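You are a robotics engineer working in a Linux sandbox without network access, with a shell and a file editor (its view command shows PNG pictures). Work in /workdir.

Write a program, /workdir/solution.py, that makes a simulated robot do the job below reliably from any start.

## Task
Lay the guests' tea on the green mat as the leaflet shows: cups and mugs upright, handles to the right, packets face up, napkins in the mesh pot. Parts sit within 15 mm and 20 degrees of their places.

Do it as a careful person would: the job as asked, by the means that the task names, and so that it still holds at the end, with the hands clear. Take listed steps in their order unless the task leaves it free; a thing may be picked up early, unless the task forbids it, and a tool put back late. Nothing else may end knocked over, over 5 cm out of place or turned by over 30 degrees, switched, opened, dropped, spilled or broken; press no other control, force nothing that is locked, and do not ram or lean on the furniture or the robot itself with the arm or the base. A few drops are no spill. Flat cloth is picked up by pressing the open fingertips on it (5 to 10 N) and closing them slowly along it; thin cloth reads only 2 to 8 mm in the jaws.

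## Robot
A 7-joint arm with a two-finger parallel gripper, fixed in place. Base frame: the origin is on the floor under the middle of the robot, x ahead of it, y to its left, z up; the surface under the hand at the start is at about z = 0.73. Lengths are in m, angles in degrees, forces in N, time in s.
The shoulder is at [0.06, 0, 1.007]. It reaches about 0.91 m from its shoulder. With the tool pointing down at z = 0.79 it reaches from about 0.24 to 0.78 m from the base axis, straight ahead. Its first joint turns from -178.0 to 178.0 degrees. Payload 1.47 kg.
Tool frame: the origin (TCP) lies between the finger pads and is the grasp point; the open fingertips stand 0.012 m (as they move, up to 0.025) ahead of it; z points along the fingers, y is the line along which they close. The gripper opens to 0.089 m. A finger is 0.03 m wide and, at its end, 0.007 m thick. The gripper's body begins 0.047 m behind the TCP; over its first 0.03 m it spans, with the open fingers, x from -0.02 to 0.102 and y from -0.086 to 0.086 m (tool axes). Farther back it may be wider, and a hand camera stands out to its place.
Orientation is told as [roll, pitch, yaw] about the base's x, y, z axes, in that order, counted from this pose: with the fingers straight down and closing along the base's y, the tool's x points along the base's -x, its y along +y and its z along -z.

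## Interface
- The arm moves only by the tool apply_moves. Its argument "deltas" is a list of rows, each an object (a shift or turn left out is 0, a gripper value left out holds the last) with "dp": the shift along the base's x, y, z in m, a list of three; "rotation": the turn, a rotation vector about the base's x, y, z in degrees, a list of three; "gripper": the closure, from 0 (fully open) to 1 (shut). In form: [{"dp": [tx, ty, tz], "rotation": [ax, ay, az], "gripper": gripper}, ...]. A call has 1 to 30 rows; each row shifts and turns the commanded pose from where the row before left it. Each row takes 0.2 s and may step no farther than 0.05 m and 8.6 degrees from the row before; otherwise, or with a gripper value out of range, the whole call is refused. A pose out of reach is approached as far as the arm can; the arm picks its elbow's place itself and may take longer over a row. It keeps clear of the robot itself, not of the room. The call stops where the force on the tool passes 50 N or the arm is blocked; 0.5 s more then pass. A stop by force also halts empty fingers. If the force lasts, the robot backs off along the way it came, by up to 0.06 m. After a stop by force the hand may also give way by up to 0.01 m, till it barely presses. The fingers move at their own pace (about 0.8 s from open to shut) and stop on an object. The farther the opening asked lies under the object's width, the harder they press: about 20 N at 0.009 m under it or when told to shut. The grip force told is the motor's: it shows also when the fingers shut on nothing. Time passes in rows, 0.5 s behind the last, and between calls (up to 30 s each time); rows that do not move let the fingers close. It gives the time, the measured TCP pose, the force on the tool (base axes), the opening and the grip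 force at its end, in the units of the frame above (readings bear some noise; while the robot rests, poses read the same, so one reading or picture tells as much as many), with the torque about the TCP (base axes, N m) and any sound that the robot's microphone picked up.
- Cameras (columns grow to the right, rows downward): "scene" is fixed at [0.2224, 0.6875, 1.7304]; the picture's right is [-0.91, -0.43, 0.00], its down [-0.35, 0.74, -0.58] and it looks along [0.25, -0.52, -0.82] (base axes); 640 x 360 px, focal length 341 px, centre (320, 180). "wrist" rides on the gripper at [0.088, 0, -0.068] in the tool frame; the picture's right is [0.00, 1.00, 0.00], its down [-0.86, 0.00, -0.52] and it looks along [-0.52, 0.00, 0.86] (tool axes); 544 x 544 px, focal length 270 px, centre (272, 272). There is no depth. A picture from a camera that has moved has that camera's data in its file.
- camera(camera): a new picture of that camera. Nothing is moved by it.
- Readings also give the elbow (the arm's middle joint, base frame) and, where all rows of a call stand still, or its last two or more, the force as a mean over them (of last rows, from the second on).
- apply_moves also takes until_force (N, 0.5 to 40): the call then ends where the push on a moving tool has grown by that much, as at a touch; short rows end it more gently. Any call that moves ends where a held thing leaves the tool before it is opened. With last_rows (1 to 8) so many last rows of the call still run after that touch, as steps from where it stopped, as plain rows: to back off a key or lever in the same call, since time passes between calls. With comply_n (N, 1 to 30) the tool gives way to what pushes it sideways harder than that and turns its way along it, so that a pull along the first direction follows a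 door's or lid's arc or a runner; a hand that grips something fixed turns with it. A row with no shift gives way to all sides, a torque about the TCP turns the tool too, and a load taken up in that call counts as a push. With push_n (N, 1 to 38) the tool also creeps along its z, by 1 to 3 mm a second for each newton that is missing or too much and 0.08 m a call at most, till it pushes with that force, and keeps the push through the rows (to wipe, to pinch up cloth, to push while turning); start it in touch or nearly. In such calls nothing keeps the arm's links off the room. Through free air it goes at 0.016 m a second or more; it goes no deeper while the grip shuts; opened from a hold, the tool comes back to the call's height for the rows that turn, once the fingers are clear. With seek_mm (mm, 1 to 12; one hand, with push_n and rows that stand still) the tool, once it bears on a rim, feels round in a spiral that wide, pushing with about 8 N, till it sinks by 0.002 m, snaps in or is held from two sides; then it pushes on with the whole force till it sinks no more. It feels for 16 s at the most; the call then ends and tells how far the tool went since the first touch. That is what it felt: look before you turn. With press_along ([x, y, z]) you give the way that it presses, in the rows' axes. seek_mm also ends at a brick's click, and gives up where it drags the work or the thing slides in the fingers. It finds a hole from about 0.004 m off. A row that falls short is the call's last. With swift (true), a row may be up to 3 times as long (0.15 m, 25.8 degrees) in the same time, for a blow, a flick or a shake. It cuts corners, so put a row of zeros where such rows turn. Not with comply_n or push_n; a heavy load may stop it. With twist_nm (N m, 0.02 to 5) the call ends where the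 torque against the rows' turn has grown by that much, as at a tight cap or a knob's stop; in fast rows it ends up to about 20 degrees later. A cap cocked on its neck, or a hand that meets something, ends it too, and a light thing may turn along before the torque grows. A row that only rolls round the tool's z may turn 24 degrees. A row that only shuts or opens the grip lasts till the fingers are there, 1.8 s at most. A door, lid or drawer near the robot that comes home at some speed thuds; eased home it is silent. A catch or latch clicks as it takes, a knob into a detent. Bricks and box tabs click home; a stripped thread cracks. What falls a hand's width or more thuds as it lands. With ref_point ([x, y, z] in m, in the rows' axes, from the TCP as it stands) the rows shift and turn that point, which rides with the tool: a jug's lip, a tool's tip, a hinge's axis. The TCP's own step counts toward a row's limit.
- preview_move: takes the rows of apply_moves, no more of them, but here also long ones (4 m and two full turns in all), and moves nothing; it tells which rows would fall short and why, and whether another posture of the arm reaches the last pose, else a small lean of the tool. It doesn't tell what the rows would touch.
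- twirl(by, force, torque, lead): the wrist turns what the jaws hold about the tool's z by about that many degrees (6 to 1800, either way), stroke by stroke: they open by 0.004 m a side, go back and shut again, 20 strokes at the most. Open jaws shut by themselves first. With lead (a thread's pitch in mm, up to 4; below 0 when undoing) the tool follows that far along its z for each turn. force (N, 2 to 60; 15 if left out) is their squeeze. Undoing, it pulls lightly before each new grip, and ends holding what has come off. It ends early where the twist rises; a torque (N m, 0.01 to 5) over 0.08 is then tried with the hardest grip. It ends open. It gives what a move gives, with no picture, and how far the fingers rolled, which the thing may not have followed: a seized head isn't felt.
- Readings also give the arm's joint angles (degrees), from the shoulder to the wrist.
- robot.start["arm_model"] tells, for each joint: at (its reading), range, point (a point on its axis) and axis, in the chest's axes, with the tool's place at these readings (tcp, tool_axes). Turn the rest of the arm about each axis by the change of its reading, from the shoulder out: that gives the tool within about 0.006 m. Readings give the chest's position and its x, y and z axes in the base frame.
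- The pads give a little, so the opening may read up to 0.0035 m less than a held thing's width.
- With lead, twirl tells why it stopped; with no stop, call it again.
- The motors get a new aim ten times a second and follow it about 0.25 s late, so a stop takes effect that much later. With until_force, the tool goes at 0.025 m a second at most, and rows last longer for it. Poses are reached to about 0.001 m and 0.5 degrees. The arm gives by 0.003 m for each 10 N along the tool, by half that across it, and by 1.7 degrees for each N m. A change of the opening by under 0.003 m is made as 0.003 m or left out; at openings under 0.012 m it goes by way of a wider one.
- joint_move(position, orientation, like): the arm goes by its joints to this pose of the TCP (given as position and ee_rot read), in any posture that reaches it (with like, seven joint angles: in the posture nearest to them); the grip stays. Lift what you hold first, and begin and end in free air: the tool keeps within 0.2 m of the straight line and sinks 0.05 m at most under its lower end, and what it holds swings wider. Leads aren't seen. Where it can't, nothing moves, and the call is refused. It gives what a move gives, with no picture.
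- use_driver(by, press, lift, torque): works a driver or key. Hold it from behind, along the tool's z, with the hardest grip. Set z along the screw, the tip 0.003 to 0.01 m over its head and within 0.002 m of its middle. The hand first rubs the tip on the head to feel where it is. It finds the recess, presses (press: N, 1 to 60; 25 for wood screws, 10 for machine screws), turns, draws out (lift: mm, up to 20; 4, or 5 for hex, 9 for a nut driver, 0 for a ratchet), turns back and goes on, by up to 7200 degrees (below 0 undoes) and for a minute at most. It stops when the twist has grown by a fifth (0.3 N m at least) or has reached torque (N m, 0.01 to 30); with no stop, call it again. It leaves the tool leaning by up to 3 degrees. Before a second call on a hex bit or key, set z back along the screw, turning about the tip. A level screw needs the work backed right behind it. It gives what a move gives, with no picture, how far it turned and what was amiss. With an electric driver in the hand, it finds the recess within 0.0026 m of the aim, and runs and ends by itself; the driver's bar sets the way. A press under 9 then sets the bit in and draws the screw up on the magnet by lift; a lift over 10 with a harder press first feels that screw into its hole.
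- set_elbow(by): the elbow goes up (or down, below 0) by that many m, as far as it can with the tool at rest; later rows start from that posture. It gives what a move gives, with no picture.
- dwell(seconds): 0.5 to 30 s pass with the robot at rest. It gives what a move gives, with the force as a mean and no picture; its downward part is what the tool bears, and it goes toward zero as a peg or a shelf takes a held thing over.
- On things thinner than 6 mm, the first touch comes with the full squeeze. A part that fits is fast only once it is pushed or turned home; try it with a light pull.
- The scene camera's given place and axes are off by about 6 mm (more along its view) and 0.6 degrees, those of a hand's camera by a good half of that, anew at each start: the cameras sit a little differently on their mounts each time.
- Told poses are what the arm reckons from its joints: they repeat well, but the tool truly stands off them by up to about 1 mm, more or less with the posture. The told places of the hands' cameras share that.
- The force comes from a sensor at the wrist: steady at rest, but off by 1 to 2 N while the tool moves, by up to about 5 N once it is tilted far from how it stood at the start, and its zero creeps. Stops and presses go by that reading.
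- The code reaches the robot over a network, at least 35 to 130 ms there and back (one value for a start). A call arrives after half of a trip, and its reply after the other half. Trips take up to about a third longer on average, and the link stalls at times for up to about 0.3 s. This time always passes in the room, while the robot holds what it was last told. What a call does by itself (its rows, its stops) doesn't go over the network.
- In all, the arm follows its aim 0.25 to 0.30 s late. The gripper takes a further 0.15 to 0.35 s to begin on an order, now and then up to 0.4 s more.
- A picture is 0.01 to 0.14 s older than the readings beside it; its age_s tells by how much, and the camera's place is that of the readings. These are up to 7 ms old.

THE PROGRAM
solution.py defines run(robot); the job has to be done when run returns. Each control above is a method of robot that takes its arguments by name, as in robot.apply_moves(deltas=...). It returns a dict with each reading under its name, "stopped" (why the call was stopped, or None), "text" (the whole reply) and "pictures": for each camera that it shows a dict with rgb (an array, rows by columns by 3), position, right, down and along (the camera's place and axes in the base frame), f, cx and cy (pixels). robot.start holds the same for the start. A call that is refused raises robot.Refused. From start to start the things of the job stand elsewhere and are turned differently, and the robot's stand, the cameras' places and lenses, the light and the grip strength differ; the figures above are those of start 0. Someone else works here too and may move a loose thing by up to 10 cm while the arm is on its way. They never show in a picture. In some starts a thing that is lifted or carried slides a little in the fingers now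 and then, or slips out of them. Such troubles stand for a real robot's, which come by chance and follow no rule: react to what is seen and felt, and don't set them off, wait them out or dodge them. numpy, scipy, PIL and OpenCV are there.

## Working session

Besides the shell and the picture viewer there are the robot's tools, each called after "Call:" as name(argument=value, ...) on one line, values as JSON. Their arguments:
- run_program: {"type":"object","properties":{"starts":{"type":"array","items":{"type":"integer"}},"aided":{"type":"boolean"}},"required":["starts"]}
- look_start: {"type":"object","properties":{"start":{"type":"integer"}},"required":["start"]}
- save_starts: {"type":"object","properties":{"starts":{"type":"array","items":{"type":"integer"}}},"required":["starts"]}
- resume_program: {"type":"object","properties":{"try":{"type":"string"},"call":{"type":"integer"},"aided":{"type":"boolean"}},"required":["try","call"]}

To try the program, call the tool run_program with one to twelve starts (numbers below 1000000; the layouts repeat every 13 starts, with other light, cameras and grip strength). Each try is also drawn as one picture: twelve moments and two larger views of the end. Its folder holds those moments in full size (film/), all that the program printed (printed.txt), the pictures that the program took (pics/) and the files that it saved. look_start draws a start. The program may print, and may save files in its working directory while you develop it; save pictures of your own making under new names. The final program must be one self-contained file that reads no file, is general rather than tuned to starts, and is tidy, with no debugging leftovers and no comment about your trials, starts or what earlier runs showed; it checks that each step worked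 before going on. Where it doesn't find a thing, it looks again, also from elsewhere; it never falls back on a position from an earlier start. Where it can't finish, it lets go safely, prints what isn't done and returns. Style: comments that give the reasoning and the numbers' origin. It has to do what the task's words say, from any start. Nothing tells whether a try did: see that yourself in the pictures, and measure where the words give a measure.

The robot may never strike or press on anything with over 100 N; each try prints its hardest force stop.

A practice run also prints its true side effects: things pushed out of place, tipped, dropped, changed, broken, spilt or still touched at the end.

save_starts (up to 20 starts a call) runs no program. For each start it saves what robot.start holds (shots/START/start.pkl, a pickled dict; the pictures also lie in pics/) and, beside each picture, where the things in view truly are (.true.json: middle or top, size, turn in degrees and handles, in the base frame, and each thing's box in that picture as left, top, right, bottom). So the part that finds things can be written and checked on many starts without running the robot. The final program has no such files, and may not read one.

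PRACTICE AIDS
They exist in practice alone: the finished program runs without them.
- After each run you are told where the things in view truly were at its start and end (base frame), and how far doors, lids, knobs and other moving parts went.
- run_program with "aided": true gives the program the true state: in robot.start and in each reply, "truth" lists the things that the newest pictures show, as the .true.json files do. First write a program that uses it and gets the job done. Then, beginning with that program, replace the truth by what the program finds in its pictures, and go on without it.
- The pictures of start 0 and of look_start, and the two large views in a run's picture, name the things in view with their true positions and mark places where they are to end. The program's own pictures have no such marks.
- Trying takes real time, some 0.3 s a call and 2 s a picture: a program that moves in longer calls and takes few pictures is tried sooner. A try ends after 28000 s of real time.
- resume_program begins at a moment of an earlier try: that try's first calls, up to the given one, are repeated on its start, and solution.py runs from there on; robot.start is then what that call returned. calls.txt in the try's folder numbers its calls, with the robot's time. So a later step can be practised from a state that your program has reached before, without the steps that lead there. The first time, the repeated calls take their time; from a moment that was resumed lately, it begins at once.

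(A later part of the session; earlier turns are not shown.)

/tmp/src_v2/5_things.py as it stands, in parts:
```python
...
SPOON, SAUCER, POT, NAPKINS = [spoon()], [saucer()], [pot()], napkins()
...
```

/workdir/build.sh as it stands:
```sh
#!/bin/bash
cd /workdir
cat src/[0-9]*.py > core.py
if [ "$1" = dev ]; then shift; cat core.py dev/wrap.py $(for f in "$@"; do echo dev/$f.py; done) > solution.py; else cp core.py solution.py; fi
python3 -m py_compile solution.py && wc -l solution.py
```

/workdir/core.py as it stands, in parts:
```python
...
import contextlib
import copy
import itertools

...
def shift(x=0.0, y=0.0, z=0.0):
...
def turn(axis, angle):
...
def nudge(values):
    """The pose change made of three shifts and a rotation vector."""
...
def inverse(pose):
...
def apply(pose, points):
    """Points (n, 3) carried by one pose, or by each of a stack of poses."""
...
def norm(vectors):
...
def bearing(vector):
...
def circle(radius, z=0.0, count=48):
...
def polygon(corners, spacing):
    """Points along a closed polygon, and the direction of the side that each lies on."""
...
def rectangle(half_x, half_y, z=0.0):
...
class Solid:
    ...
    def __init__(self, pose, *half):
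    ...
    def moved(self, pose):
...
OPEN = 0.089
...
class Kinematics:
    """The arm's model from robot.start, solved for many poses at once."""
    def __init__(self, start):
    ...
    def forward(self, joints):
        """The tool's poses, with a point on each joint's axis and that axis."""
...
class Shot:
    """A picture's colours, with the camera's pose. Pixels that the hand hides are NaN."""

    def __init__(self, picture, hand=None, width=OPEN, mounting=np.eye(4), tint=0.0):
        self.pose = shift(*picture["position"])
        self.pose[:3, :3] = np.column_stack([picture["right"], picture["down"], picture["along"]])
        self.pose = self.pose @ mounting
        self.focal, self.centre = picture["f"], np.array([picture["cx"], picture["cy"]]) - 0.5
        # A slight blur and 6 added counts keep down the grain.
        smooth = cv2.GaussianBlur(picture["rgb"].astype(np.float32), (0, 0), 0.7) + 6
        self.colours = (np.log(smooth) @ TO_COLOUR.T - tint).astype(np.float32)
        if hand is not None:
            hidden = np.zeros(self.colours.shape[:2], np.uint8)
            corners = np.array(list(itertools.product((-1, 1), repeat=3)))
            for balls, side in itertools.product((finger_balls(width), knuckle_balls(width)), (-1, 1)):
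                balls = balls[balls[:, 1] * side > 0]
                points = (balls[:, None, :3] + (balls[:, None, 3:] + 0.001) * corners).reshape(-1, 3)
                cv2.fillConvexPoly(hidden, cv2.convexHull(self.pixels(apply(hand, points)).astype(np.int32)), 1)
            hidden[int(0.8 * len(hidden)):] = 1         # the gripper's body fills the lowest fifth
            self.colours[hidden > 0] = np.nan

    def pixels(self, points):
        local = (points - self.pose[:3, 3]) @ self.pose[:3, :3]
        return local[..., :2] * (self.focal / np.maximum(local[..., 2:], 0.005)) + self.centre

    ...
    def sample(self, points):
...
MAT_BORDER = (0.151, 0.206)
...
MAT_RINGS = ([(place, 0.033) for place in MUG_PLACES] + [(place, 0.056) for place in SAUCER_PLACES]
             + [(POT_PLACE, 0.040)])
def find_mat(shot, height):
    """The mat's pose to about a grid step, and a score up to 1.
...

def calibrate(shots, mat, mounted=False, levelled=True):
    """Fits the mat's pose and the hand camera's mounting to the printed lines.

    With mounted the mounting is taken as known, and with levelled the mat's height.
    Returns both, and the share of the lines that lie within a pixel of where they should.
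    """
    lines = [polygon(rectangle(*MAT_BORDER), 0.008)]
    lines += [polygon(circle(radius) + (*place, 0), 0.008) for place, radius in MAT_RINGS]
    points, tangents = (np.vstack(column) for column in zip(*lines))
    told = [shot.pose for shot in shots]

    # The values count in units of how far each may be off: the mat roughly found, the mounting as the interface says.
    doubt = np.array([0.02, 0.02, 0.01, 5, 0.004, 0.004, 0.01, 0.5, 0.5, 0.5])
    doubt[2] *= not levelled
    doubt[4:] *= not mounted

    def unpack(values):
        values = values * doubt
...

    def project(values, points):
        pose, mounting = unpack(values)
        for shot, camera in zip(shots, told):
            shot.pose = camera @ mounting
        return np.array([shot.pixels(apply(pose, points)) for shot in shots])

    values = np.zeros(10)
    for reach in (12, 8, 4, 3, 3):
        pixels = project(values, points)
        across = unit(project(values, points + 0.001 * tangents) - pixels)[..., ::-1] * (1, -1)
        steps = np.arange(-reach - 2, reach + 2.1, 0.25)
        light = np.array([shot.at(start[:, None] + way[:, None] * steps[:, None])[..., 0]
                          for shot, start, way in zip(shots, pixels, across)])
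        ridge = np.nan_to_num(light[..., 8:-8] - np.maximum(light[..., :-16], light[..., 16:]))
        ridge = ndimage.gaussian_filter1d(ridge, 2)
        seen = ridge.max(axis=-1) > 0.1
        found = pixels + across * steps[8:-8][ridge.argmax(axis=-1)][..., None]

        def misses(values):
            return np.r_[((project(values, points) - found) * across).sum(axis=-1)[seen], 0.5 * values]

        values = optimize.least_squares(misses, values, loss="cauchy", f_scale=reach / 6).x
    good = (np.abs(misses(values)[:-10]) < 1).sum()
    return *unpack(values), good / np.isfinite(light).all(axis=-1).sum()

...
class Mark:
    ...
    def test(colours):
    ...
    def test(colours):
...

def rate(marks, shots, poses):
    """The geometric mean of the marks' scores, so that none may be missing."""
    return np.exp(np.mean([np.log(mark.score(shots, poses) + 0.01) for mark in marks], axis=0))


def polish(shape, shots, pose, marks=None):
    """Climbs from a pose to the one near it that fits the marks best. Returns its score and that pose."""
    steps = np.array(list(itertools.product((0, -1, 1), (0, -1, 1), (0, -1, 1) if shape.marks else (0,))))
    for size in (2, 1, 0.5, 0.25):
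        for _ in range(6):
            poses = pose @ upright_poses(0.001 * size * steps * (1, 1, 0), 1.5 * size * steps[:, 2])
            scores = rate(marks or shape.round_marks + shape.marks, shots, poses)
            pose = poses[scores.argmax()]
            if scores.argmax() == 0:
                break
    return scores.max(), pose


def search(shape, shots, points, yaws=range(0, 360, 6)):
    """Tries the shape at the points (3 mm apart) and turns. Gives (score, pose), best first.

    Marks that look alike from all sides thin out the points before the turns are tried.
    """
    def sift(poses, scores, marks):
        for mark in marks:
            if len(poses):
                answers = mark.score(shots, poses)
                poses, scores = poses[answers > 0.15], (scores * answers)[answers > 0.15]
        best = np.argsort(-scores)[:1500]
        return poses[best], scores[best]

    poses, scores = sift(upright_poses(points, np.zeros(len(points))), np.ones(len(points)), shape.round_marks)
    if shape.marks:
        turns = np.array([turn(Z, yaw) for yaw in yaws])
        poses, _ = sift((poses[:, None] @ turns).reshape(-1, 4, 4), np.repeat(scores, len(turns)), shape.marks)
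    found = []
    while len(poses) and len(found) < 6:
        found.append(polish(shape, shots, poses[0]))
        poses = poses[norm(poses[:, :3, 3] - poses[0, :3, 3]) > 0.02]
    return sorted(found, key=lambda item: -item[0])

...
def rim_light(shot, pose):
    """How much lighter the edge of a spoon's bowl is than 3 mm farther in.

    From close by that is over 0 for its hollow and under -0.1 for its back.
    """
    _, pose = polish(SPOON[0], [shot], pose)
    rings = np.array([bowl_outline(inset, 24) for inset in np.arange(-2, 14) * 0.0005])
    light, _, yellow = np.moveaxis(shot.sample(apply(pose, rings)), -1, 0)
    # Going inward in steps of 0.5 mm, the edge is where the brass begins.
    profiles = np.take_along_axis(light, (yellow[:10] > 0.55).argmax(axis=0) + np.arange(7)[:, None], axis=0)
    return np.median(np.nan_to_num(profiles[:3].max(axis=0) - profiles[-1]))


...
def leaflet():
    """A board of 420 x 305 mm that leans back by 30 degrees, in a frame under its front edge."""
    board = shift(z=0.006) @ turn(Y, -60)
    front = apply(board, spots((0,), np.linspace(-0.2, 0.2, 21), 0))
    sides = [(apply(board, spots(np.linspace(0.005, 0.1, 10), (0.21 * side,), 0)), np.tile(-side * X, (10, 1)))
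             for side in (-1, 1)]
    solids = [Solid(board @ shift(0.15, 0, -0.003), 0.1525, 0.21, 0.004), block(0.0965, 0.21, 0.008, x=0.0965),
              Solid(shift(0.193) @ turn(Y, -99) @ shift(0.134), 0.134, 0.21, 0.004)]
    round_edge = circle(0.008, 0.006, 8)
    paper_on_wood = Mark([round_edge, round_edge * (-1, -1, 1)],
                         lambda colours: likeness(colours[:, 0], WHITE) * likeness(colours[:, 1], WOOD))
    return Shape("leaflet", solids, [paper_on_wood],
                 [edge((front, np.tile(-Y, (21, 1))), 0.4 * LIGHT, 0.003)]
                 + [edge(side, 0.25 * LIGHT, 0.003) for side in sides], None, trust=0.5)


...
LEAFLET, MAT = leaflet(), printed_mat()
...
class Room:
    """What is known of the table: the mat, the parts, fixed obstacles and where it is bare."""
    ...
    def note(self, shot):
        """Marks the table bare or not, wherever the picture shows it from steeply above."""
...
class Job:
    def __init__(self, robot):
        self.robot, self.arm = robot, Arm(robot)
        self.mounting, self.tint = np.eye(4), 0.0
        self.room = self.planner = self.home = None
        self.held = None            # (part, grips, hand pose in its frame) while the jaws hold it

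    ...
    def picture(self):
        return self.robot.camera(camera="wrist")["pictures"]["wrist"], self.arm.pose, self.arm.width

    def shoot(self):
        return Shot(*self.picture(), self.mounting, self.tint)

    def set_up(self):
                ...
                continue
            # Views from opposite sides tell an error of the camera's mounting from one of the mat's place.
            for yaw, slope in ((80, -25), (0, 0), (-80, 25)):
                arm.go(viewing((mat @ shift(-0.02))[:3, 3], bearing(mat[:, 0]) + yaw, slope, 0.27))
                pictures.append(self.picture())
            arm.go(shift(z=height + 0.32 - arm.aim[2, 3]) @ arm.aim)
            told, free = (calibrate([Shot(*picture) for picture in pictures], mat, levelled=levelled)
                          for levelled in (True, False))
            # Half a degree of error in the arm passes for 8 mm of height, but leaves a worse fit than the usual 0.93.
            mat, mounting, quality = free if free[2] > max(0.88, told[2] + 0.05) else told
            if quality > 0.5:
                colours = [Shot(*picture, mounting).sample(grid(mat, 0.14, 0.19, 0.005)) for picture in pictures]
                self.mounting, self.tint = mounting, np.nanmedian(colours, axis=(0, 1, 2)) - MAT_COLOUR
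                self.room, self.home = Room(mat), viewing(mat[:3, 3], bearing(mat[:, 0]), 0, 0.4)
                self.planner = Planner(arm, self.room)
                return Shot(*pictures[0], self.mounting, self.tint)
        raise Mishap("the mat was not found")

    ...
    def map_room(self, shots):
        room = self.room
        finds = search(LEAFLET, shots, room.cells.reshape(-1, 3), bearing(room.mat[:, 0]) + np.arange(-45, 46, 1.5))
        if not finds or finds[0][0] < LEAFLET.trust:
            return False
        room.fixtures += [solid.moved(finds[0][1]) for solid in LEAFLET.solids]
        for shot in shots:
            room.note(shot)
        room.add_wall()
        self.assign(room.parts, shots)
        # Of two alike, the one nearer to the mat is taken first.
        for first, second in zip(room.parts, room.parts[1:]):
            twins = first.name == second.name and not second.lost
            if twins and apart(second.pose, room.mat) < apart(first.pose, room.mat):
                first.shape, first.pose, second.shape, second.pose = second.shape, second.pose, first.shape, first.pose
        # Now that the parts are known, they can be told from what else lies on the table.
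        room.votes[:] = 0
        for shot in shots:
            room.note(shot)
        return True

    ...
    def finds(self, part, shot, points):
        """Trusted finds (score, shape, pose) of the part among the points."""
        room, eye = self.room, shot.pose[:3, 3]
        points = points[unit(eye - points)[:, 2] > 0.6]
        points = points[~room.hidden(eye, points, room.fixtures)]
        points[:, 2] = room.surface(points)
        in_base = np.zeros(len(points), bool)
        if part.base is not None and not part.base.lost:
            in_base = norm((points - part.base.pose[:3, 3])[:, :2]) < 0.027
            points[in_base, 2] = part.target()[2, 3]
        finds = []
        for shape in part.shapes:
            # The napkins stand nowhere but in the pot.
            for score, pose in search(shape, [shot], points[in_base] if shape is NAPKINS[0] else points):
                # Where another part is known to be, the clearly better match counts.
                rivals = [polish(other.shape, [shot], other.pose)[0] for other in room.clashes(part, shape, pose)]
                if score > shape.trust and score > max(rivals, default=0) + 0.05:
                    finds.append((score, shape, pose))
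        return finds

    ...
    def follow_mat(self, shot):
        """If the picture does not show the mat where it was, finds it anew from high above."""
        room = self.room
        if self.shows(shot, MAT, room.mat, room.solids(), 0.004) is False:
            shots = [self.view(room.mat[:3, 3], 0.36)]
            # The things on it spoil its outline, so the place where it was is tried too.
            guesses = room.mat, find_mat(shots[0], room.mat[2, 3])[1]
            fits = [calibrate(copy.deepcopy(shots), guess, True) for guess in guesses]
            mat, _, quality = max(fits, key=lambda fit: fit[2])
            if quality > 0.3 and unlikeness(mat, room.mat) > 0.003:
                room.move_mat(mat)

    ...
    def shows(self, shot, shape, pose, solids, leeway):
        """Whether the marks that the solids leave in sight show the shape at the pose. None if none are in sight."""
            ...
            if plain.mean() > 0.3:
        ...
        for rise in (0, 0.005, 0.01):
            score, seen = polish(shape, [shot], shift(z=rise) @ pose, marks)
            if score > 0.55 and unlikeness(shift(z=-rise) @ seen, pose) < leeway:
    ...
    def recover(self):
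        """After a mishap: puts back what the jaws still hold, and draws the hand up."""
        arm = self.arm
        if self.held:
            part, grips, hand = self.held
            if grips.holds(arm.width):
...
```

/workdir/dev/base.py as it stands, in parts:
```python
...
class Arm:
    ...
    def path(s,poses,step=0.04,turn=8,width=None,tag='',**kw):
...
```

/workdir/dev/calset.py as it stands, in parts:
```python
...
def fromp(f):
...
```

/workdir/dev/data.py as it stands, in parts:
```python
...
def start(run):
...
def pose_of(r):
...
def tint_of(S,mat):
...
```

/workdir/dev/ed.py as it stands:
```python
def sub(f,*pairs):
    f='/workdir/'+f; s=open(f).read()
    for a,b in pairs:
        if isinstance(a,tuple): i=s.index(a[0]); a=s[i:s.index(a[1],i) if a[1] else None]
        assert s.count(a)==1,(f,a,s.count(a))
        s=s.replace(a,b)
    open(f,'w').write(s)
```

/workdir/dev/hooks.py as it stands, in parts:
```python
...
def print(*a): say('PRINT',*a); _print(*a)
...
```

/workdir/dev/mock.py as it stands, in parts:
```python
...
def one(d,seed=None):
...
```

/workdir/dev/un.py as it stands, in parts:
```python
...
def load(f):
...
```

```bash
cd /workdir && sed -n 1,58p src/4_finding.py; cat > /tmp/w.py <<'EOF'
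import sys; sys.path.insert(0,'/workdir/dev')
from calset import *
np.set_printoptions(precision=2,suppress=True,linewidth=200)
lines = [polygon(rectangle(*MAT_BORDER), 0.008)]+[polygon(circle(radius) + (*place, 0), 0.008) for place, radius in MAT_RINGS]
pts, tans = (np.vstack(column) for column in zip(*lines))
def obs(p,T):
    r=cal2([Shot(*p)],T,np.array([1e-7,1e-7,1e-7,1e-5,.02,.02,.02,3,3,3]))
    sh=Shot(*p,r[1]); W=apply(T,pts); px=sh.pixels(W); ok=np.isfinite(sh.sample(W[None])[0,:,0])
    return W[ok],px[ok],r[2]
for run,xy,n in (('035_start96',(.427,.035),15),('035_start95',(.427,.135),9),('035_start104',(.477,.085),9),('035_start110',(.527,.085),9)):
    d='/workdir/runs/'+run
    P=[fromp(f) for f in sorted(glob.glob(d+'/p0*.pkl'))[:n]]
    K=Kinematics(pickle.load(open(d+'/start.pkl','rb')))
    T=shift(*xy,.734); O=[obs(p,T) for p in P]; use=[k for k,o in enumerate(O) if o[2]>.85 and len(o[0])>100]
    S=[Shot(*p) for p in P]; told=[s.pose for s in S]; Q=np.array([p[0]['reading']['joint angles'] for p in P],float)
    def res(v):
        C=K.forward(Q+v[6:13])[0]@inverse(K.forward(Q)[0]); out=[]
        for k in use:
            S[k].pose=C[k]@told[k]@nudge(v[:6]*(.001,.001,.001,1,1,1)); out.append((S[k].pixels(O[k][0]+.001*np.r_[v[13:15],0])-O[k][1]).ravel())
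        return np.r_[np.concatenate(out),v[6:13]/.3,v[13:]/.3]
    r0=optimize.least_squares(lambda v:res(np.r_[v,np.zeros(9)]),np.zeros(6)); r=optimize.least_squares(res,np.zeros(15))
    C=K.forward(Q+r.x[6:13])[0]-K.forward(Q)[0]
    print(run,use,'rms %.2f -> %.2f'%(r0.fun.std(),r.fun.std()),r0.x,'\n   ',r.x[:6],r.x[6:13],r.x[13:],'\n   tool err mm',1000*norm(C[:,:3,3]),'z',1000*C[:,2,3])
EOF
python3 /tmp/w.py
```

```text
# ---------------------------------------------------------------------------- finding things

# Colours as ranges (low, high), from pictures of the things in light and in shade.
WHITE = (-1.15, -0.06, -0.05), (0.6, 0.07, 0.10)
SHADED_WHITE = (-3.0, -0.08, -0.08), (0.6, 0.09, 0.16)
BLACK = (-4.0, -0.15, -0.15), (-1.5, 0.30, 0.22)
MESH = (-4.0, -0.15, -0.15), (-1.3, 0.18, 0.18)
WOOD = (-1.9, 0.27, 0.12), (-0.9, 0.40, 0.33)
BRASS = (-1.6, 0.05, 0.58), (0.0, 0.36, 1.5)
GREEN = (-1.6, -0.52, 0.10), (-0.7, -0.28, 0.27)
BAND_BLUE = (-2.3, -0.70, -1.0), (-0.4, 0.02, -0.14)


def likeness(colours, wanted):
    """1 within the wanted range, falling to 0 a little outside."""
    excess = np.maximum(np.float32(wanted[0]) - colours, colours - np.float32(wanted[1]))
    return np.clip(1 - (excess / np.float32((0.25, 0.05, 0.05))).max(axis=-1), 0, 1)


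class Mark:
    """Something to be seen on a thing: n groups of k probes (k, n, 3) in its frame, and a test of their colours."""

    def __init__(self, probes, test):
        self.probes, self.test = np.array(probes, float), test

    def score(self, shots, poses):
        """How well the mark shows, from 0 to 1, with the thing at each of the poses."""
        points = apply(poses, self.probes.reshape(-1, 3))
        answers = np.hstack([self.test(shot.sample(points).reshape(len(poses), *self.probes.shape)) for shot in shots])
        # A third of it may be out of sight for free.
        return np.nansum(answers, axis=1) / np.maximum(np.isfinite(answers).sum(axis=1), 0.67 * self.probes.shape[1])


def patch(points, colour):
    """Points of a given colour."""
    return Mark([points], lambda colours: likeness(colours[:, 0], colour))


def trace(points, colour):
    """Points of which at least one has a given colour."""
    return Mark(points[:, None], lambda colours: likeness(colours, colour).max(axis=1))


def contrast(inner, outer, step):
    """All the inner probes stand out from all the outer ones; step is a clear difference in colour."""
    weights = np.float32(step / (step @ step))

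    def test(colours):
        values = colours @ weights
        return np.tanh(np.maximum(values[:, :len(inner)].min(axis=1) - values[:, len(inner):].max(axis=1), 0))

    return Mark([*inner, *outer], test)


def even(points, others):
    """Pairs of points that are equally light, as on one flat face."""
    return Mark([points, others], lambda colours: 1 - ramp(np.abs((colours[:, 0] - colours[:, 1]) @ LIGHT), 0.05, 0.15))
035_start96 [0, 1, 2, 3, 4, 5, 6, 8, 11, 12, 13, 14] rms 1.40 -> 0.38 [-1.06 -1.48  2.27  0.58  0.15 -0.06] 
    [ 1.49 -3.1   2.85  0.34 -0.47  0.18] [ 0.02  0.12  0.29 -0.11 -0.41 -0.01 -0.1 ] [ 0.21 -0.52] 
   tool err mm [0.77 1.17 0.76 2.18 1.45 2.05 2.   1.22 1.65 1.43 1.79 1.78 1.09 1.67 2.1 ] z [ 0.5   0.43  0.47  0.37  0.76 -0.82 -0.25 -0.41 -0.11 -0.12 -0.22 -0.1   0.62  0.21 -0.45]
035_start95 [0, 1, 2, 3, 4, 5, 6, 8] rms 0.55 -> 0.35 [-2.09  2.24 -6.28  0.17 -0.17  0.06] 
    [-2.55  1.54 -6.41  0.08  0.01 -0.1 ] [ 0.02  0.12  0.   -0.12 -0.02 -0.    0.25] [ 0.49 -0.39] 
   tool err mm [0.64 0.64 0.64 0.7  0.64 0.69 0.67 0.66 0.63] z [ 0.33  0.04  0.31 -0.34  0.29 -0.31 -0.24 -0.45 -0.15]
035_start104 [0, 1, 2, 3, 4, 5, 6, 8] rms 0.67 -> 0.36 [-3.53  2.42 -8.09 -0.    0.15  0.12] 
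    [-3.07  2.13 -9.52  0.   -0.03 -0.02] [ 0.05  0.37 -0.11 -0.26 -0.11  0.11  0.11] [0.78 0.55] 
   tool err mm [1.15 1.51 0.8  1.6  1.6  2.75 2.58 3.19 2.18] z [-0.4  -0.96 -0.41 -1.31 -0.9  -2.61 -2.23 -2.92 -1.64]
035_start110 [0, 1, 2, 3, 4, 6, 8] rms 0.63 -> 0.40 [ 1.44  1.24 -0.77 -0.31 -0.02  0.15] 
    [ 1.72  0.72 -1.9  -0.31 -0.12  0.23] [ 0.05  0.27 -0.01 -0.2  -0.1   0.07 -0.05] [1.2  0.02] 
   tool err mm [0.92 1.07 0.82 1.2  1.08 1.87 1.85 1.94 1.46] z [-0.48 -0.89 -0.5  -1.05 -0.72 -1.73 -1.76 -1.81 -1.27]
```

```bash
cd /workdir && cp -r src /tmp/src_v7 && cat > /tmp/e.py <<'EOF'
import sys; sys.path.insert(0,'/workdir/dev')
from ed import sub
sub('src/3_pictures.py',
 ('''    def __init__(self, picture, hand=None, width=OPEN, mounting=np.eye(4), tint=0.0):
        self.pose = shift(*picture["position"])
        self.pose[:3, :3] = np.column_stack([picture["right"], picture["down"], picture["along"]])
        self.pose = self.pose @ mounting
''','''    def __init__(self, picture, hand=None, width=OPEN, roll=0.0, errors=np.zeros(8), tint=0.0):
        self.pose = self.told = shift(*picture["position"])
        self.told[:3, :3] = np.column_stack([picture["right"], picture["down"], picture["along"]])
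'''),
 ('''        if hand is not None:
            hidden''','''        if hand is not None:
            self.wrist = hand @ turn(Z, -roll)
            self.correct(errors)
            hidden'''),
 ('''    def pixels(self, points):
''','''    def correct(self, errors):
        """Takes in how the hand camera is off: six values for its mounting, and two for a lean of the wrist.

        The lean comes from the arm's joints, so it does not turn with the roll of the last one.
        """
        self.errors = errors
        self.pose = self.wrist @ turn((*errors[6:], 0), 1.0) @ inverse(self.wrist) @ self.told @ nudge(errors[:6])

    def pixels(self, points):
'''),
 (('def calibrate(','    lines = [polygon(rectangle'),'''def calibrate(shots, mat, corrected=False, levelled=True):
    """Fits the mat's pose and the hand camera's errors to the printed lines.

    With corrected those errors are taken as known, and with levelled the mat's height.
    Returns both, and the share of the lines that lie within a pixel of where they should.
    """
'''),
 (('    told = [shot.pose for shot in shots]','    for reach in (12'),'''    known = shots[0].errors
    # The values count in units of how far each may be off: the mat roughly found, the camera as the interface says.
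    doubt = np.array([0.02, 0.02, 0.01, 5, 0.004, 0.004, 0.01, 0.5, 0.5, 0.5, 0.3, 0.3])
    doubt[2] *= not levelled
    doubt[4:] *= not corrected

    def unpack(values):
        values = values * doubt
        return shift(*values[:3]) @ mat @ turn(Z, values[3]), known + values[4:]

    def project(values, points):
        pose, errors = unpack(values)
        for shot in shots:
            shot.correct(errors)
        return np.array([shot.pixels(apply(pose, points)) for shot in shots])

    values = np.zeros(len(doubt))
'''),
 ('misses(values)[:-10]','misses(values)[:-len(doubt)]'))
sub('src/8_job.py',
 ('self.mounting, self.tint = np.eye(4), 0.0','self.errors, self.tint = np.zeros(8), 0.0'),
 ('''        return self.robot.camera(camera="wrist")["pictures"]["wrist"], self.arm.pose, self.arm.width
''','''        arm = self.arm
        return self.robot.camera(camera="wrist")["pictures"]["wrist"], arm.pose, arm.width, arm.joints[6]
'''),
 ('return Shot(*self.picture(), self.mounting, self.tint)','return Shot(*self.picture(), self.errors, self.tint)'),
 ('mat, mounting, quality = free if','mat, errors, quality = free if'),
 ('Shot(*picture, mounting).sample','Shot(*picture, errors).sample'),
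 ('self.mounting, self.tint = mounting, np','self.errors, self.tint = errors, np'),
 ('return Shot(*pictures[0], self.mounting, self.tint)','return Shot(*pictures[0], self.errors, self.tint)'),
 ('calibrate(copy.deepcopy(shots), guess, True)','calibrate(shots, guess, corrected=True)'))
sub('src/1_geometry.py',('import copy\n',''))
EOF
python3 /tmp/e.py && ./build.sh; grep -n 'copy\.' core.py; grep -n 'mounting' core.py dev/hooks.py dev/data.py dev/mock.py dev/show.py dev/res.py dev/chk.py; cat dev/data.py
```

```text
2035 solution.py
core.py:405:        """Takes in how the hand camera is off: six values for its mounting, and two for a lean of the wrist.
core.py:1582:            # Views from opposite sides tell an error of the camera's mounting from one of the mat's place.
dev/hooks.py:49:def _p(s): s.robot.cal=(s.room.mat if s.room else None,s.mounting,s.tint); return _shoot(s)
dev/data.py:18:def shot(P,mounting=np.eye(4),tint=0.0): return Shot(P,pose_of(P['reading']),P['reading']['grip_width'],mounting,tint)
import sys,glob,pickle,numpy as np,cv2
sys.path.insert(0,'/workdir')
def load(run,i):
    d=glob.glob('/workdir/runs/%s*'%run)[0] if not run.startswith('/') else run
    P=pickle.load(open(d+'/p%03d.pkl'%i,'rb')); P['rgb']=cv2.imdecode(P['rgb'],1); return P
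def start(run):
    d=glob.glob('/workdir/runs/%s*'%run)[0] if not run.startswith('/') else run
    return pickle.load(open(d+'/start.pkl','rb'))
SURVEYS=sorted(glob.glob('/workdir/runs/01[01]_start*'),key=lambda d:int(d.split('start')[1]))
def sheet(ims,cols,name='s'):
    h=max(i.shape[0] for i in ims); w=max(i.shape[1] for i in ims)
    ims=[np.pad(i if i.ndim==3 else np.dstack([i]*3),((0,h-i.shape[0]),(0,w-i.shape[1]),(0,0))) for i in ims]
    while len(ims)%cols: ims.append(np.zeros_like(ims[0]))
    cv2.imwrite('/workdir/view/%s.png'%name,np.vstack([np.hstack(ims[i:i+cols]) for i in range(0,len(ims),cols)])[:,:,::-1])
from core import *
def pose_of(r):
    p=shift(*r['position']); p[:3,:3]=Rotation.from_euler('xyz',r['ee_rot'],degrees=True).as_matrix(); return p@TOLD_ZERO
def shot(P,mounting=np.eye(4),tint=0.0): return Shot(P,pose_of(P['reading']),P['reading']['grip_width'],mounting,tint)
def truths(d):
    T={}
    for f in sorted(glob.glob(d+'/p[0-9]*.pkl')):
        for t in pickle.load(open(f,'rb'))['truth'] or []: T[(t['name'],round(t['centre'][0],2),round(t['centre'][1],2))]=t
    return list(T.values())
def tint_of(S,mat):
    return np.nanmedian(np.concatenate([s.sample(grid(mat,.14,.19,.005)).reshape(-1,3) for s in S]),0)-MAT_COLOUR
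def truth_pose(t):
    n=t['name']; y=t['yaw']; c=np.array(t['centre'],float); z=t['foot_top_z'][0]
    if 'packet' in n or 'napkin' in n or 'mat' in n or 'leaflet' in n: y+=90
    if n in('banded cup','banded mug'):
        c[:2]-=np.array([np.cos(np.radians(y)),np.sin(np.radians(y))])*(t['size'][0]-.058)/2
    return shift(c[0],c[1],z)@turn(Z,y)
def survey(d,idx=range(9)):
    mat,mount=pickle.load(open('/tmp/cal.pkl','rb'))[d]
    Ps=[load(d,i) for i in idx]; tint=tint_of([shot(load(d,i),mount) for i in range(4)],mat)
    return mat,[shot(P,mount,tint) for P in Ps]
def show(c,gain=1.0): return np.clip(np.exp(np.nan_to_num(c@np.linalg.inv(TO_COLOUR).T,nan=-9))*200*gain,0,255).astype(np.uint8)
```

```bash
cd /workdir && python3 - <<'EOF'
import sys; sys.path.insert(0,'/workdir/dev')
from ed import sub
sub('dev/hooks.py',('s.mounting,s.tint','s.errors,s.tint'))
sub('dev/data.py',("def shot(P,mounting=np.eye(4),tint=0.0): return Shot(P,pose_of(P['reading']),P['reading']['grip_width'],mounting,tint)",
"""def errs(m): return m if np.ndim(m)==1 else np.r_[m[:3,3],Rotation.from_matrix(m[:3,:3]).as_rotvec(degrees=True),0,0]
def shot(P,mounting=np.eye(4),tint=0.0): return Shot(P,pose_of(P['reading']),P['reading']['grip_width'],P['reading']['joint angles'][6],errs(mounting),tint)"""))
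EOF
cat > dev/cal4.py <<'EOF'
import sys,os,warnings; sys.path.insert(0,'/workdir/dev'); warnings.simplefilter('ignore')
from data import *
np.set_printoptions(precision=1,suppress=True,linewidth=200)
def vec(m): return np.r_[1000*m[:3,3],Rotation.from_matrix(m[:3,:3]).as_rotvec(degrees=True)]
def sets():
    seen=set()
    for d in sorted(glob.glob('/workdir/runs/0*_start*'),reverse=True):
        run=os.path.basename(d); n=int(run.split('start')[1]); k=int(run[:3])
        if n in seen or k in(27,28,29,31,32,33,34) or k<14 or not os.path.exists(d+'/p009.pkl'): continue
        P=[load(d,i) for i in range(9)]
        t=[t for t in P[0]['truth'] or [] if t['name']=='green tea mat']
        if not t or P[8]['tag']!='survey': continue
        seen.add(n); yield run,P,shift(*t[0]['centre'][:2],.734)@turn(Z,t[0]['yaw']+90)
if __name__=='__main__':
  for i,(run,P,T) in enumerate(sets()):
    if i%2!=int(sys.argv[1]): continue
    g=find_mat(shot(P[0]),.734)[1]
    m,e,q=calibrate([shot(p) for p in P[:4]],g); m2,e2,q2=calibrate([shot(p) for p in P[:4]],g,levelled=False)
    q3=calibrate([shot(p) for p in P[:4]],shift(z=.008)@g)[2]
    tint=tint_of([shot(p,e) for p in P[:4]],m); S=[shot(p,e,tint) for p in P[:1]+P[4:9]]; room=Room(m)
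    L=[t for p in P for t in p['truth'] or [] if 'setting leaflet' in t['name']]
    def sc(shots):
        f=search(LEAFLET, shots, room.cells.reshape(-1, 3), bearing(room.mat[:, 0]) + np.arange(-45, 46, 1.5))
        near=lambda p:norm((p@shift(.0965))[:2,3]-L[0]['centre'][:2])<.03
        return max([s for s,p in f if near(p)],default=0),max([s for s,p in f if not near(p)],default=0)
    print(run[4:],'told',vec(inverse(T)@m)[[0,1,5]],'%.2f'%q,'lean %.2f %.2f'%tuple(e[6:]),'free z %.1f %.2f'%(1000*(m2[2,3]-.734),q2),'+8 %.2f'%q3,'joint %.2f %.2f'%sc(S),'single %.2f %.2f'%tuple(np.max([sc([s]) for s in S],axis=0)),flush=True)
EOF
export OMP_NUM_THREADS=1 OPENBLAS_NUM_THREADS=1; (python3 dev/cal4.py 0 > /tmp/a.txt & python3 dev/cal4.py 1 > /tmp/b.txt; wait); cat /tmp/a.txt /tmp/b.txt > /tmp/c.txt; head -4 /tmp/a.txt /tmp/b.txt; python3 - <<'EOF'
import re,numpy as np
np.set_printoptions(precision=2,suppress=True,linewidth=200)
A=np.array([[float(x) for x in re.findall(r'-?\d+\.\d*',l)] for l in open('/tmp/c.txt')])
print(len(A),'dx dy dyaw q leanx leany z q2 q8 jt jf st sf')
for f in (np.mean,np.std,np.min,np.max): print(f(A,axis=0))
EOF
```

```text
==> /tmp/a.txt <==
start96 told [-0.2 -1.7  0.5] 0.87 lean -0.69 0.15 free z 4.9 0.92 +8 0.88 joint 0.65 0.43 single 0.79 0.44
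start112 told [-1.1 -1.1 -0. ] 0.93 lean -0.00 -0.01 free z 0.1 0.93 +8 0.81 joint 0.76 0.50 single 0.74 0.55
start108 told [-0.4 -1.2  0.1] 0.93 lean 0.00 0.04 free z 0.3 0.93 +8 0.79 joint 0.78 0.48 single 0.79 0.47
start88 told [-0.9 -0.6 -0.1] 0.92 lean 0.02 -0.01 free z 1.0 0.91 +8 0.81 joint 0.76 0.50 single 0.79 0.47

==> /tmp/b.txt <==
start95 told [-0.1 -0.5  0.3] 0.94 lean 0.01 0.05 free z -0.2 0.94 +8 0.80 joint 0.78 0.45 single 0.79 0.46
start110 told [0.5 0.1 0.2] 0.94 lean 0.04 -0.04 free z 1.0 0.94 +8 0.82 joint 0.76 0.40 single 0.72 0.49
start104 told [-0.1  1.2  0.5] 0.93 lean 0.03 -0.09 free z -0.5 0.93 +8 0.80 joint 0.74 0.50 single 0.76 0.51
start86 told [-2.   0.5 -0.4] 0.93 lean 0.10 -0.10 free z -0.7 0.93 +8 0.79 joint 0.71 0.47 single 0.72 0.56
64 dx dy dyaw q leanx leany z q2 q8 jt jf st sf
[-0.32 -0.28  0.21  0.93  0.   -0.01  0.53  0.93  0.82  0.76  0.46  0.77  0.49]
[0.54 0.55 0.19 0.01 0.1  0.07 1.02 0.01 0.02 0.03 0.03 0.03 0.03]
[-2.   -1.9  -0.4   0.87 -0.69 -0.18 -1.9   0.89  0.78  0.65  0.4   0.65  0.44]
[0.7  1.2  0.7  0.95 0.12 0.15 4.9  0.95 0.88 0.79 0.55 0.79 0.56]
```

```bash
cd /workdir && cat > /tmp/e.py <<'EOF'
import sys; sys.path.insert(0,'/workdir/dev')
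from ed import sub
sub('src/4_finding.py',
 ('def score(self, shots, poses):','def score(self, shot, poses):'),
 ('answers = np.hstack([self.test(shot.sample(points).reshape(len(poses), *self.probes.shape)) for shot in shots])','answers = self.test(shot.sample(points).reshape(len(poses), *self.probes.shape))'),
 ('def rate(marks, shots, poses):','def rate(marks, shot, poses):'),
 ('np.log(mark.score(shots, poses)','np.log(mark.score(shot, poses)'),
 ('def polish(shape, shots, pose','def polish(shape, shot, pose'),
 ('shape.marks, shots, poses)','shape.marks, shot, poses)'),
 ('def search(shape, shots, points','def search(shape, shot, points'),
 ('answers = mark.score(shots, poses)','answers = mark.score(shot, poses)'),
 ('polish(shape, shots, poses[0])','polish(shape, shot, poses[0])'),
 ('Gives (score, pose), best first.','Gives a list of (score, pose).'),
 ('return sorted(found, key=lambda item: -item[0])','return found'))
sub('src/5_things.py',('polish(SPOON[0], [shot], pose)','polish(SPOON[0], shot, pose)'),('None, trust=0.5)','None, trust=0.55)'))
sub('src/8_job.py',
 (('        finds = search(LEAFLET, shots','        for shot in shots:\n            room.note(shot)\n        room.add_wall'),
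 '''        points, yaws = room.cells.reshape(-1, 3), bearing(room.mat[:, 0]) + np.arange(-45, 46, 1.5)
        finds = [find for shot in shots for find in search(LEAFLET, shot, points, yaws)]
        score, pose = max(finds, key=lambda find: find[0], default=(0, None))
        if score < LEAFLET.trust:
            return False
        room.fixtures += [solid.moved(pose) for solid in LEAFLET.solids]
'''),
 ('search(shape, [shot], points[in_base]','search(shape, shot, points[in_base]'),
 ('polish(other.shape, [shot], other.pose)','polish(other.shape, shot, other.pose)'),
 ('polish(shape, [shot], shift(z=rise)','polish(shape, shot, shift(z=rise)'),
 (('            # Half a degree of error','            if quality > 0.5'),
 '''            # The pictures tell the height only to 5 mm, so the told one holds unless another fits clearly better.
            mat, errors, quality = free if free[2] > told[2] + 0.08 else told
'''))
EOF
python3 /tmp/e.py && ./build.sh && grep -n '\[shot\]' core.py dev/hooks.py dev/mock.py dev/res.py; awk 'length>120' core.py; python3 -m pyflakes core.py 2>&1 | head; ./build.sh dev hooks; rm /tmp/room_*.pkl; (dev/all.sh > /tmp/all.txt 2>&1 &) 
```

```text
2037 solution.py
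python3.13: No module named pyflakes
2118 solution.py
```

Call:
run_program(starts=[96], aided=true)

```text
start 96: the program ran to its end; ended at 1357 s after 717 calls; force stops 0; side effects: none; picture: runs/036_start96/film.png
truly, at the start (base frame, m): banded saucer middle [0.328, -0.231, 0.74], turned -111.0 degrees; banded cup middle [0.326, 0.446, 0.762], turned 178.0 degrees; banded mug middle [0.432, 0.431, 0.77], turned 178.0 degrees; brass spoon middle [0.76, 0.398, 0.733], turned -108.0 degrees; banded saucer middle [0.311, -0.386, 0.74], turned -180.0 degrees; banded cup middle [0.313, 0.354, 0.762], turned 169.0 degrees; banded mug middle [0.419, 0.34, 0.77], turned 169.0 degrees; brass spoon middle [0.554, 0.223, 0.737], turned -150.0 degrees; orange snack packet middle [0.485, -0.305, 0.741], turned -86.0 degrees; purple snack packet middle [0.49, -0.407, 0.741], turned -96.0 degrees; blue snack packet middle [0.504, -0.223, 0.741], turned -89.0 degrees; small mesh pot middle [0.573, 0.319, 0.774], turned -178.0 degrees; napkin bundle middle [0.679, -0.321, 0.739], turned -24.0 degrees; cup tray middle [0.377, 0.392, 0.738], turned -98.0 degrees; green tea mat middle [0.427, 0.035, 0.732], turned -90.0 degrees; spoon rest middle [0.561, 0.429, 0.735], turned -90.0 degrees
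truly, at the end (base frame, m): banded saucer middle [0.35, 0.174, 0.744], turned -140.0 degrees; banded cup middle [0.35, 0.162, 0.766], turned -88.0 degrees; banded mug middle [0.511, 0.188, 0.77], turned -90.0 degrees; brass spoon middle [0.347, 0.102, 0.737], turned 1.0 degrees; banded saucer middle [0.351, -0.071, 0.744], turned -179.0 degrees; banded cup middle [0.352, -0.082, 0.766], turned -87.0 degrees; banded mug middle [0.511, -0.131, 0.77], turned -92.0 degrees; brass spoon middle [0.346, -0.144, 0.737], turned 1.0 degrees; orange snack packet middle [0.51, 0.111, 0.745], turned -90.0 degrees; purple snack packet middle [0.511, 0.035, 0.745], turned -90.0 degrees; blue snack packet middle [0.511, -0.04, 0.745], turned -90.0 degrees; small mesh pot middle [0.381, 0.033, 0.778], turned -178.0 degrees; napkin bundle middle [0.38, 0.03, 0.796], turned -89.0 degrees; green tea mat middle [0.427, 0.035, 0.732], turned -90.0 degrees; tea setting leaflet middle [0.737, 0.013, 0.863], turned -96.0 degrees; cup tray middle [0.377, 0.392, 0.738], turned -98.0 degrees
truly, parts that move: yellow mailer right inner wall turns from 90 (shut) to 0 (open) degrees: 0 at the start, 0 to 0 on the way, 0 at the end
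mishap fetch purple packet | the arm stopped (stopped in row 9: the held thing left the t
mishap fetch mug | the arm stopped (stopped in row 11: the held thing left the
```

```bash
cd /workdir && grep '^LOOK' runs/036_start96/log.txt | sed 's/.*LOOK //' | awk '{printf "%s | ", $0} NR%2==0{print ""}' | sed 's/([^)]*)//g; s/foot [0-9.]*//g' | cut -c1-150 | head -24; sleep 120; cat /tmp/all.txt
```

```text
orange packet 0  ERR [-3.2 -3.3] dyaw 1 tilt 0  | orange packet 0  ERR [-1.  -2.7] dyaw -0 tilt 0  | 
purple packet 0  ERR [-3.5 -2.6] dyaw -1 tilt 0  | purple packet 0  ERR [-3.6 -4.1] dyaw 1 tilt 0  | 
purple packet 0  ERR [-0.5 -2. ] dyaw -1 tilt 0  | blue packet 0  ERR [-3.1 -3.5] dyaw 0 tilt 0  | 
blue packet 0  ERR [-1.2 -3.1] dyaw -0 tilt 0  | mug 1  ERR [ 1.8 -1.3] dyaw -1 tilt 180  | 
mug 1  ERR [ 2.4 -1. ] dyaw 2 tilt 180  | mug 0  ERR [-0.  -1.6] dyaw -0 tilt 0  | 
mug 0  ERR [-0.1 -0.3] dyaw -0 tilt 0  | mug 0  ERR [-1.2 -3.2] dyaw -0 tilt 0  | 
spoon 0  ERR [-0.4 -3.4] dyaw -1 tilt 0  | spoon 0  ERR [-0.2 -2.2] dyaw 2 tilt 0  | 
mug 1  ERR [ 2.6 -3. ] dyaw -1 tilt 180  | mug 1  ERR [ 2.  -0.7] dyaw 2 tilt 180  | 
mug 0  ERR [-0.8 -1.3] dyaw -0 tilt 0  | mug 0  ERR [-0.5 -2.5] dyaw 3 tilt 0  | 
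saucer 0  ERR [-1.  -1.7] dyaw 0 tilt 0  | saucer 0  ERR [ 0.  -0.7] dyaw 0 tilt 0  | 
saucer 0  ERR [-3.8 -1.5] dyaw 0 tilt 0  | saucer 0  ERR [0.  0.8] dyaw 0 tilt 0  | 
cup 1  ERR [ 1.5 -0.6] dyaw 0 tilt 180  | cup 0  ERR [-2.9 -2.7] dyaw -2 tilt 0  | 
cup 0  ERR [-1.3 -0.8] dyaw 0 tilt 0  | cup 1  ERR [ 2.6 -1.2] dyaw -0 tilt 180  | 
cup 0  ERR [-2.3 -2. ] dyaw -2 tilt 0  | cup 0  ERR [-0.6  0.1] dyaw 1 tilt 0  | 
spoon 0  ERR [-2.7 -2.9] dyaw -0 tilt 0  | spoon 0  ERR [ 1.  -0.7] dyaw 0 tilt 0  | 
spoon 0  ERR [ 0.2 -4.9] dyaw -1 tilt 0  | spoon 0  ERR [-3.3 -4.4] dyaw -1 tilt 0  | 
spoon 0  ERR [ 0.  -0.7] dyaw 0 tilt 0  | pot 0  ERR [ 1.  -3.2] dyaw 0 tilt 0  | 
pot 0  ERR [-1.  -0.5] dyaw 0 tilt 0  | napkins 1  ERR [-3.2 -3.8] dyaw -0 tilt 90  | 
napkins 1  ERR [-1.7 -3.5] dyaw -1 tilt 90  | napkins 0  ERR [-0.5 -0.7] dyaw -1 tilt 0  | 
L0 seed None grips 26 pics 59 rows 2963 calls 523 min6 20 max3 56 h0 45 h 46/67 t 146 {} []
L1 seed None grips 27 pics 61 rows 3095 calls 554 min6 18 max3 62 h0 49 h 49/67 t 178 {'draw': 1} []
L2 seed None grips 25 pics 57 rows 3048 calls 529 min6 11 max3 66 h0 49 h 49/67 t 134 {} []
L3 seed None grips 24 pics 55 rows 2888 calls 501 min6 19 max3 57 h0 48 h 49/67 t 135 {} []
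L4 seed None grips 26 pics 60 rows 2909 calls 518 min6 23 max3 59 h0 43 h 46/67 t 133 {} []
L5 seed None grips 26 pics 59 rows 3003 calls 543 min6 20 max3 60 h0 45 h 46/67 t 132 {} []
L6 seed None grips 27 pics 62 rows 2992 calls 498 min6 20 max3 48 h0 48 h 48/67 t 109 {'draw': 2} []
L7 seed None grips 25 pics 56 rows 2984 calls 524 min6 23 max3 63 h0 48 h 49/67 t 86 {'draw': 1} []
L8 seed None grips 24 pics 54 rows 2750 calls 470 min6 24 max3 56 h0 49 h 48/67 t 71 {} []
L9 seed None grips 26 pics 59 rows 2999 calls 520 min6 20 max3 51 h0 48 h 48/67 t 81 {'draw': 1} []
L10 seed None grips 25 pics 57 rows 3054 calls 537 min6 20 max3 61 h0 48 h 49/67 t 78 {} []
L11 seed None grips 23 pics 52 rows 2818 calls 497 min6 15 max3 52 h0 49 h 50/67 t 66 {} []
L12 seed None grips 24 pics 55 rows 2920 calls 518 min6 23 max3 48 h0 47 h 48/67 t 64 {} []
```

```bash
cd /workdir && ./build.sh && md5sum solution.py && cp solution.py /tmp/final_b.py && rm -rf /tmp/src_v8 && cp -r src /tmp/src_v8
```

```text
2037 solution.py
de825fdfd148609e678f63ccdc355cbb  solution.py
```

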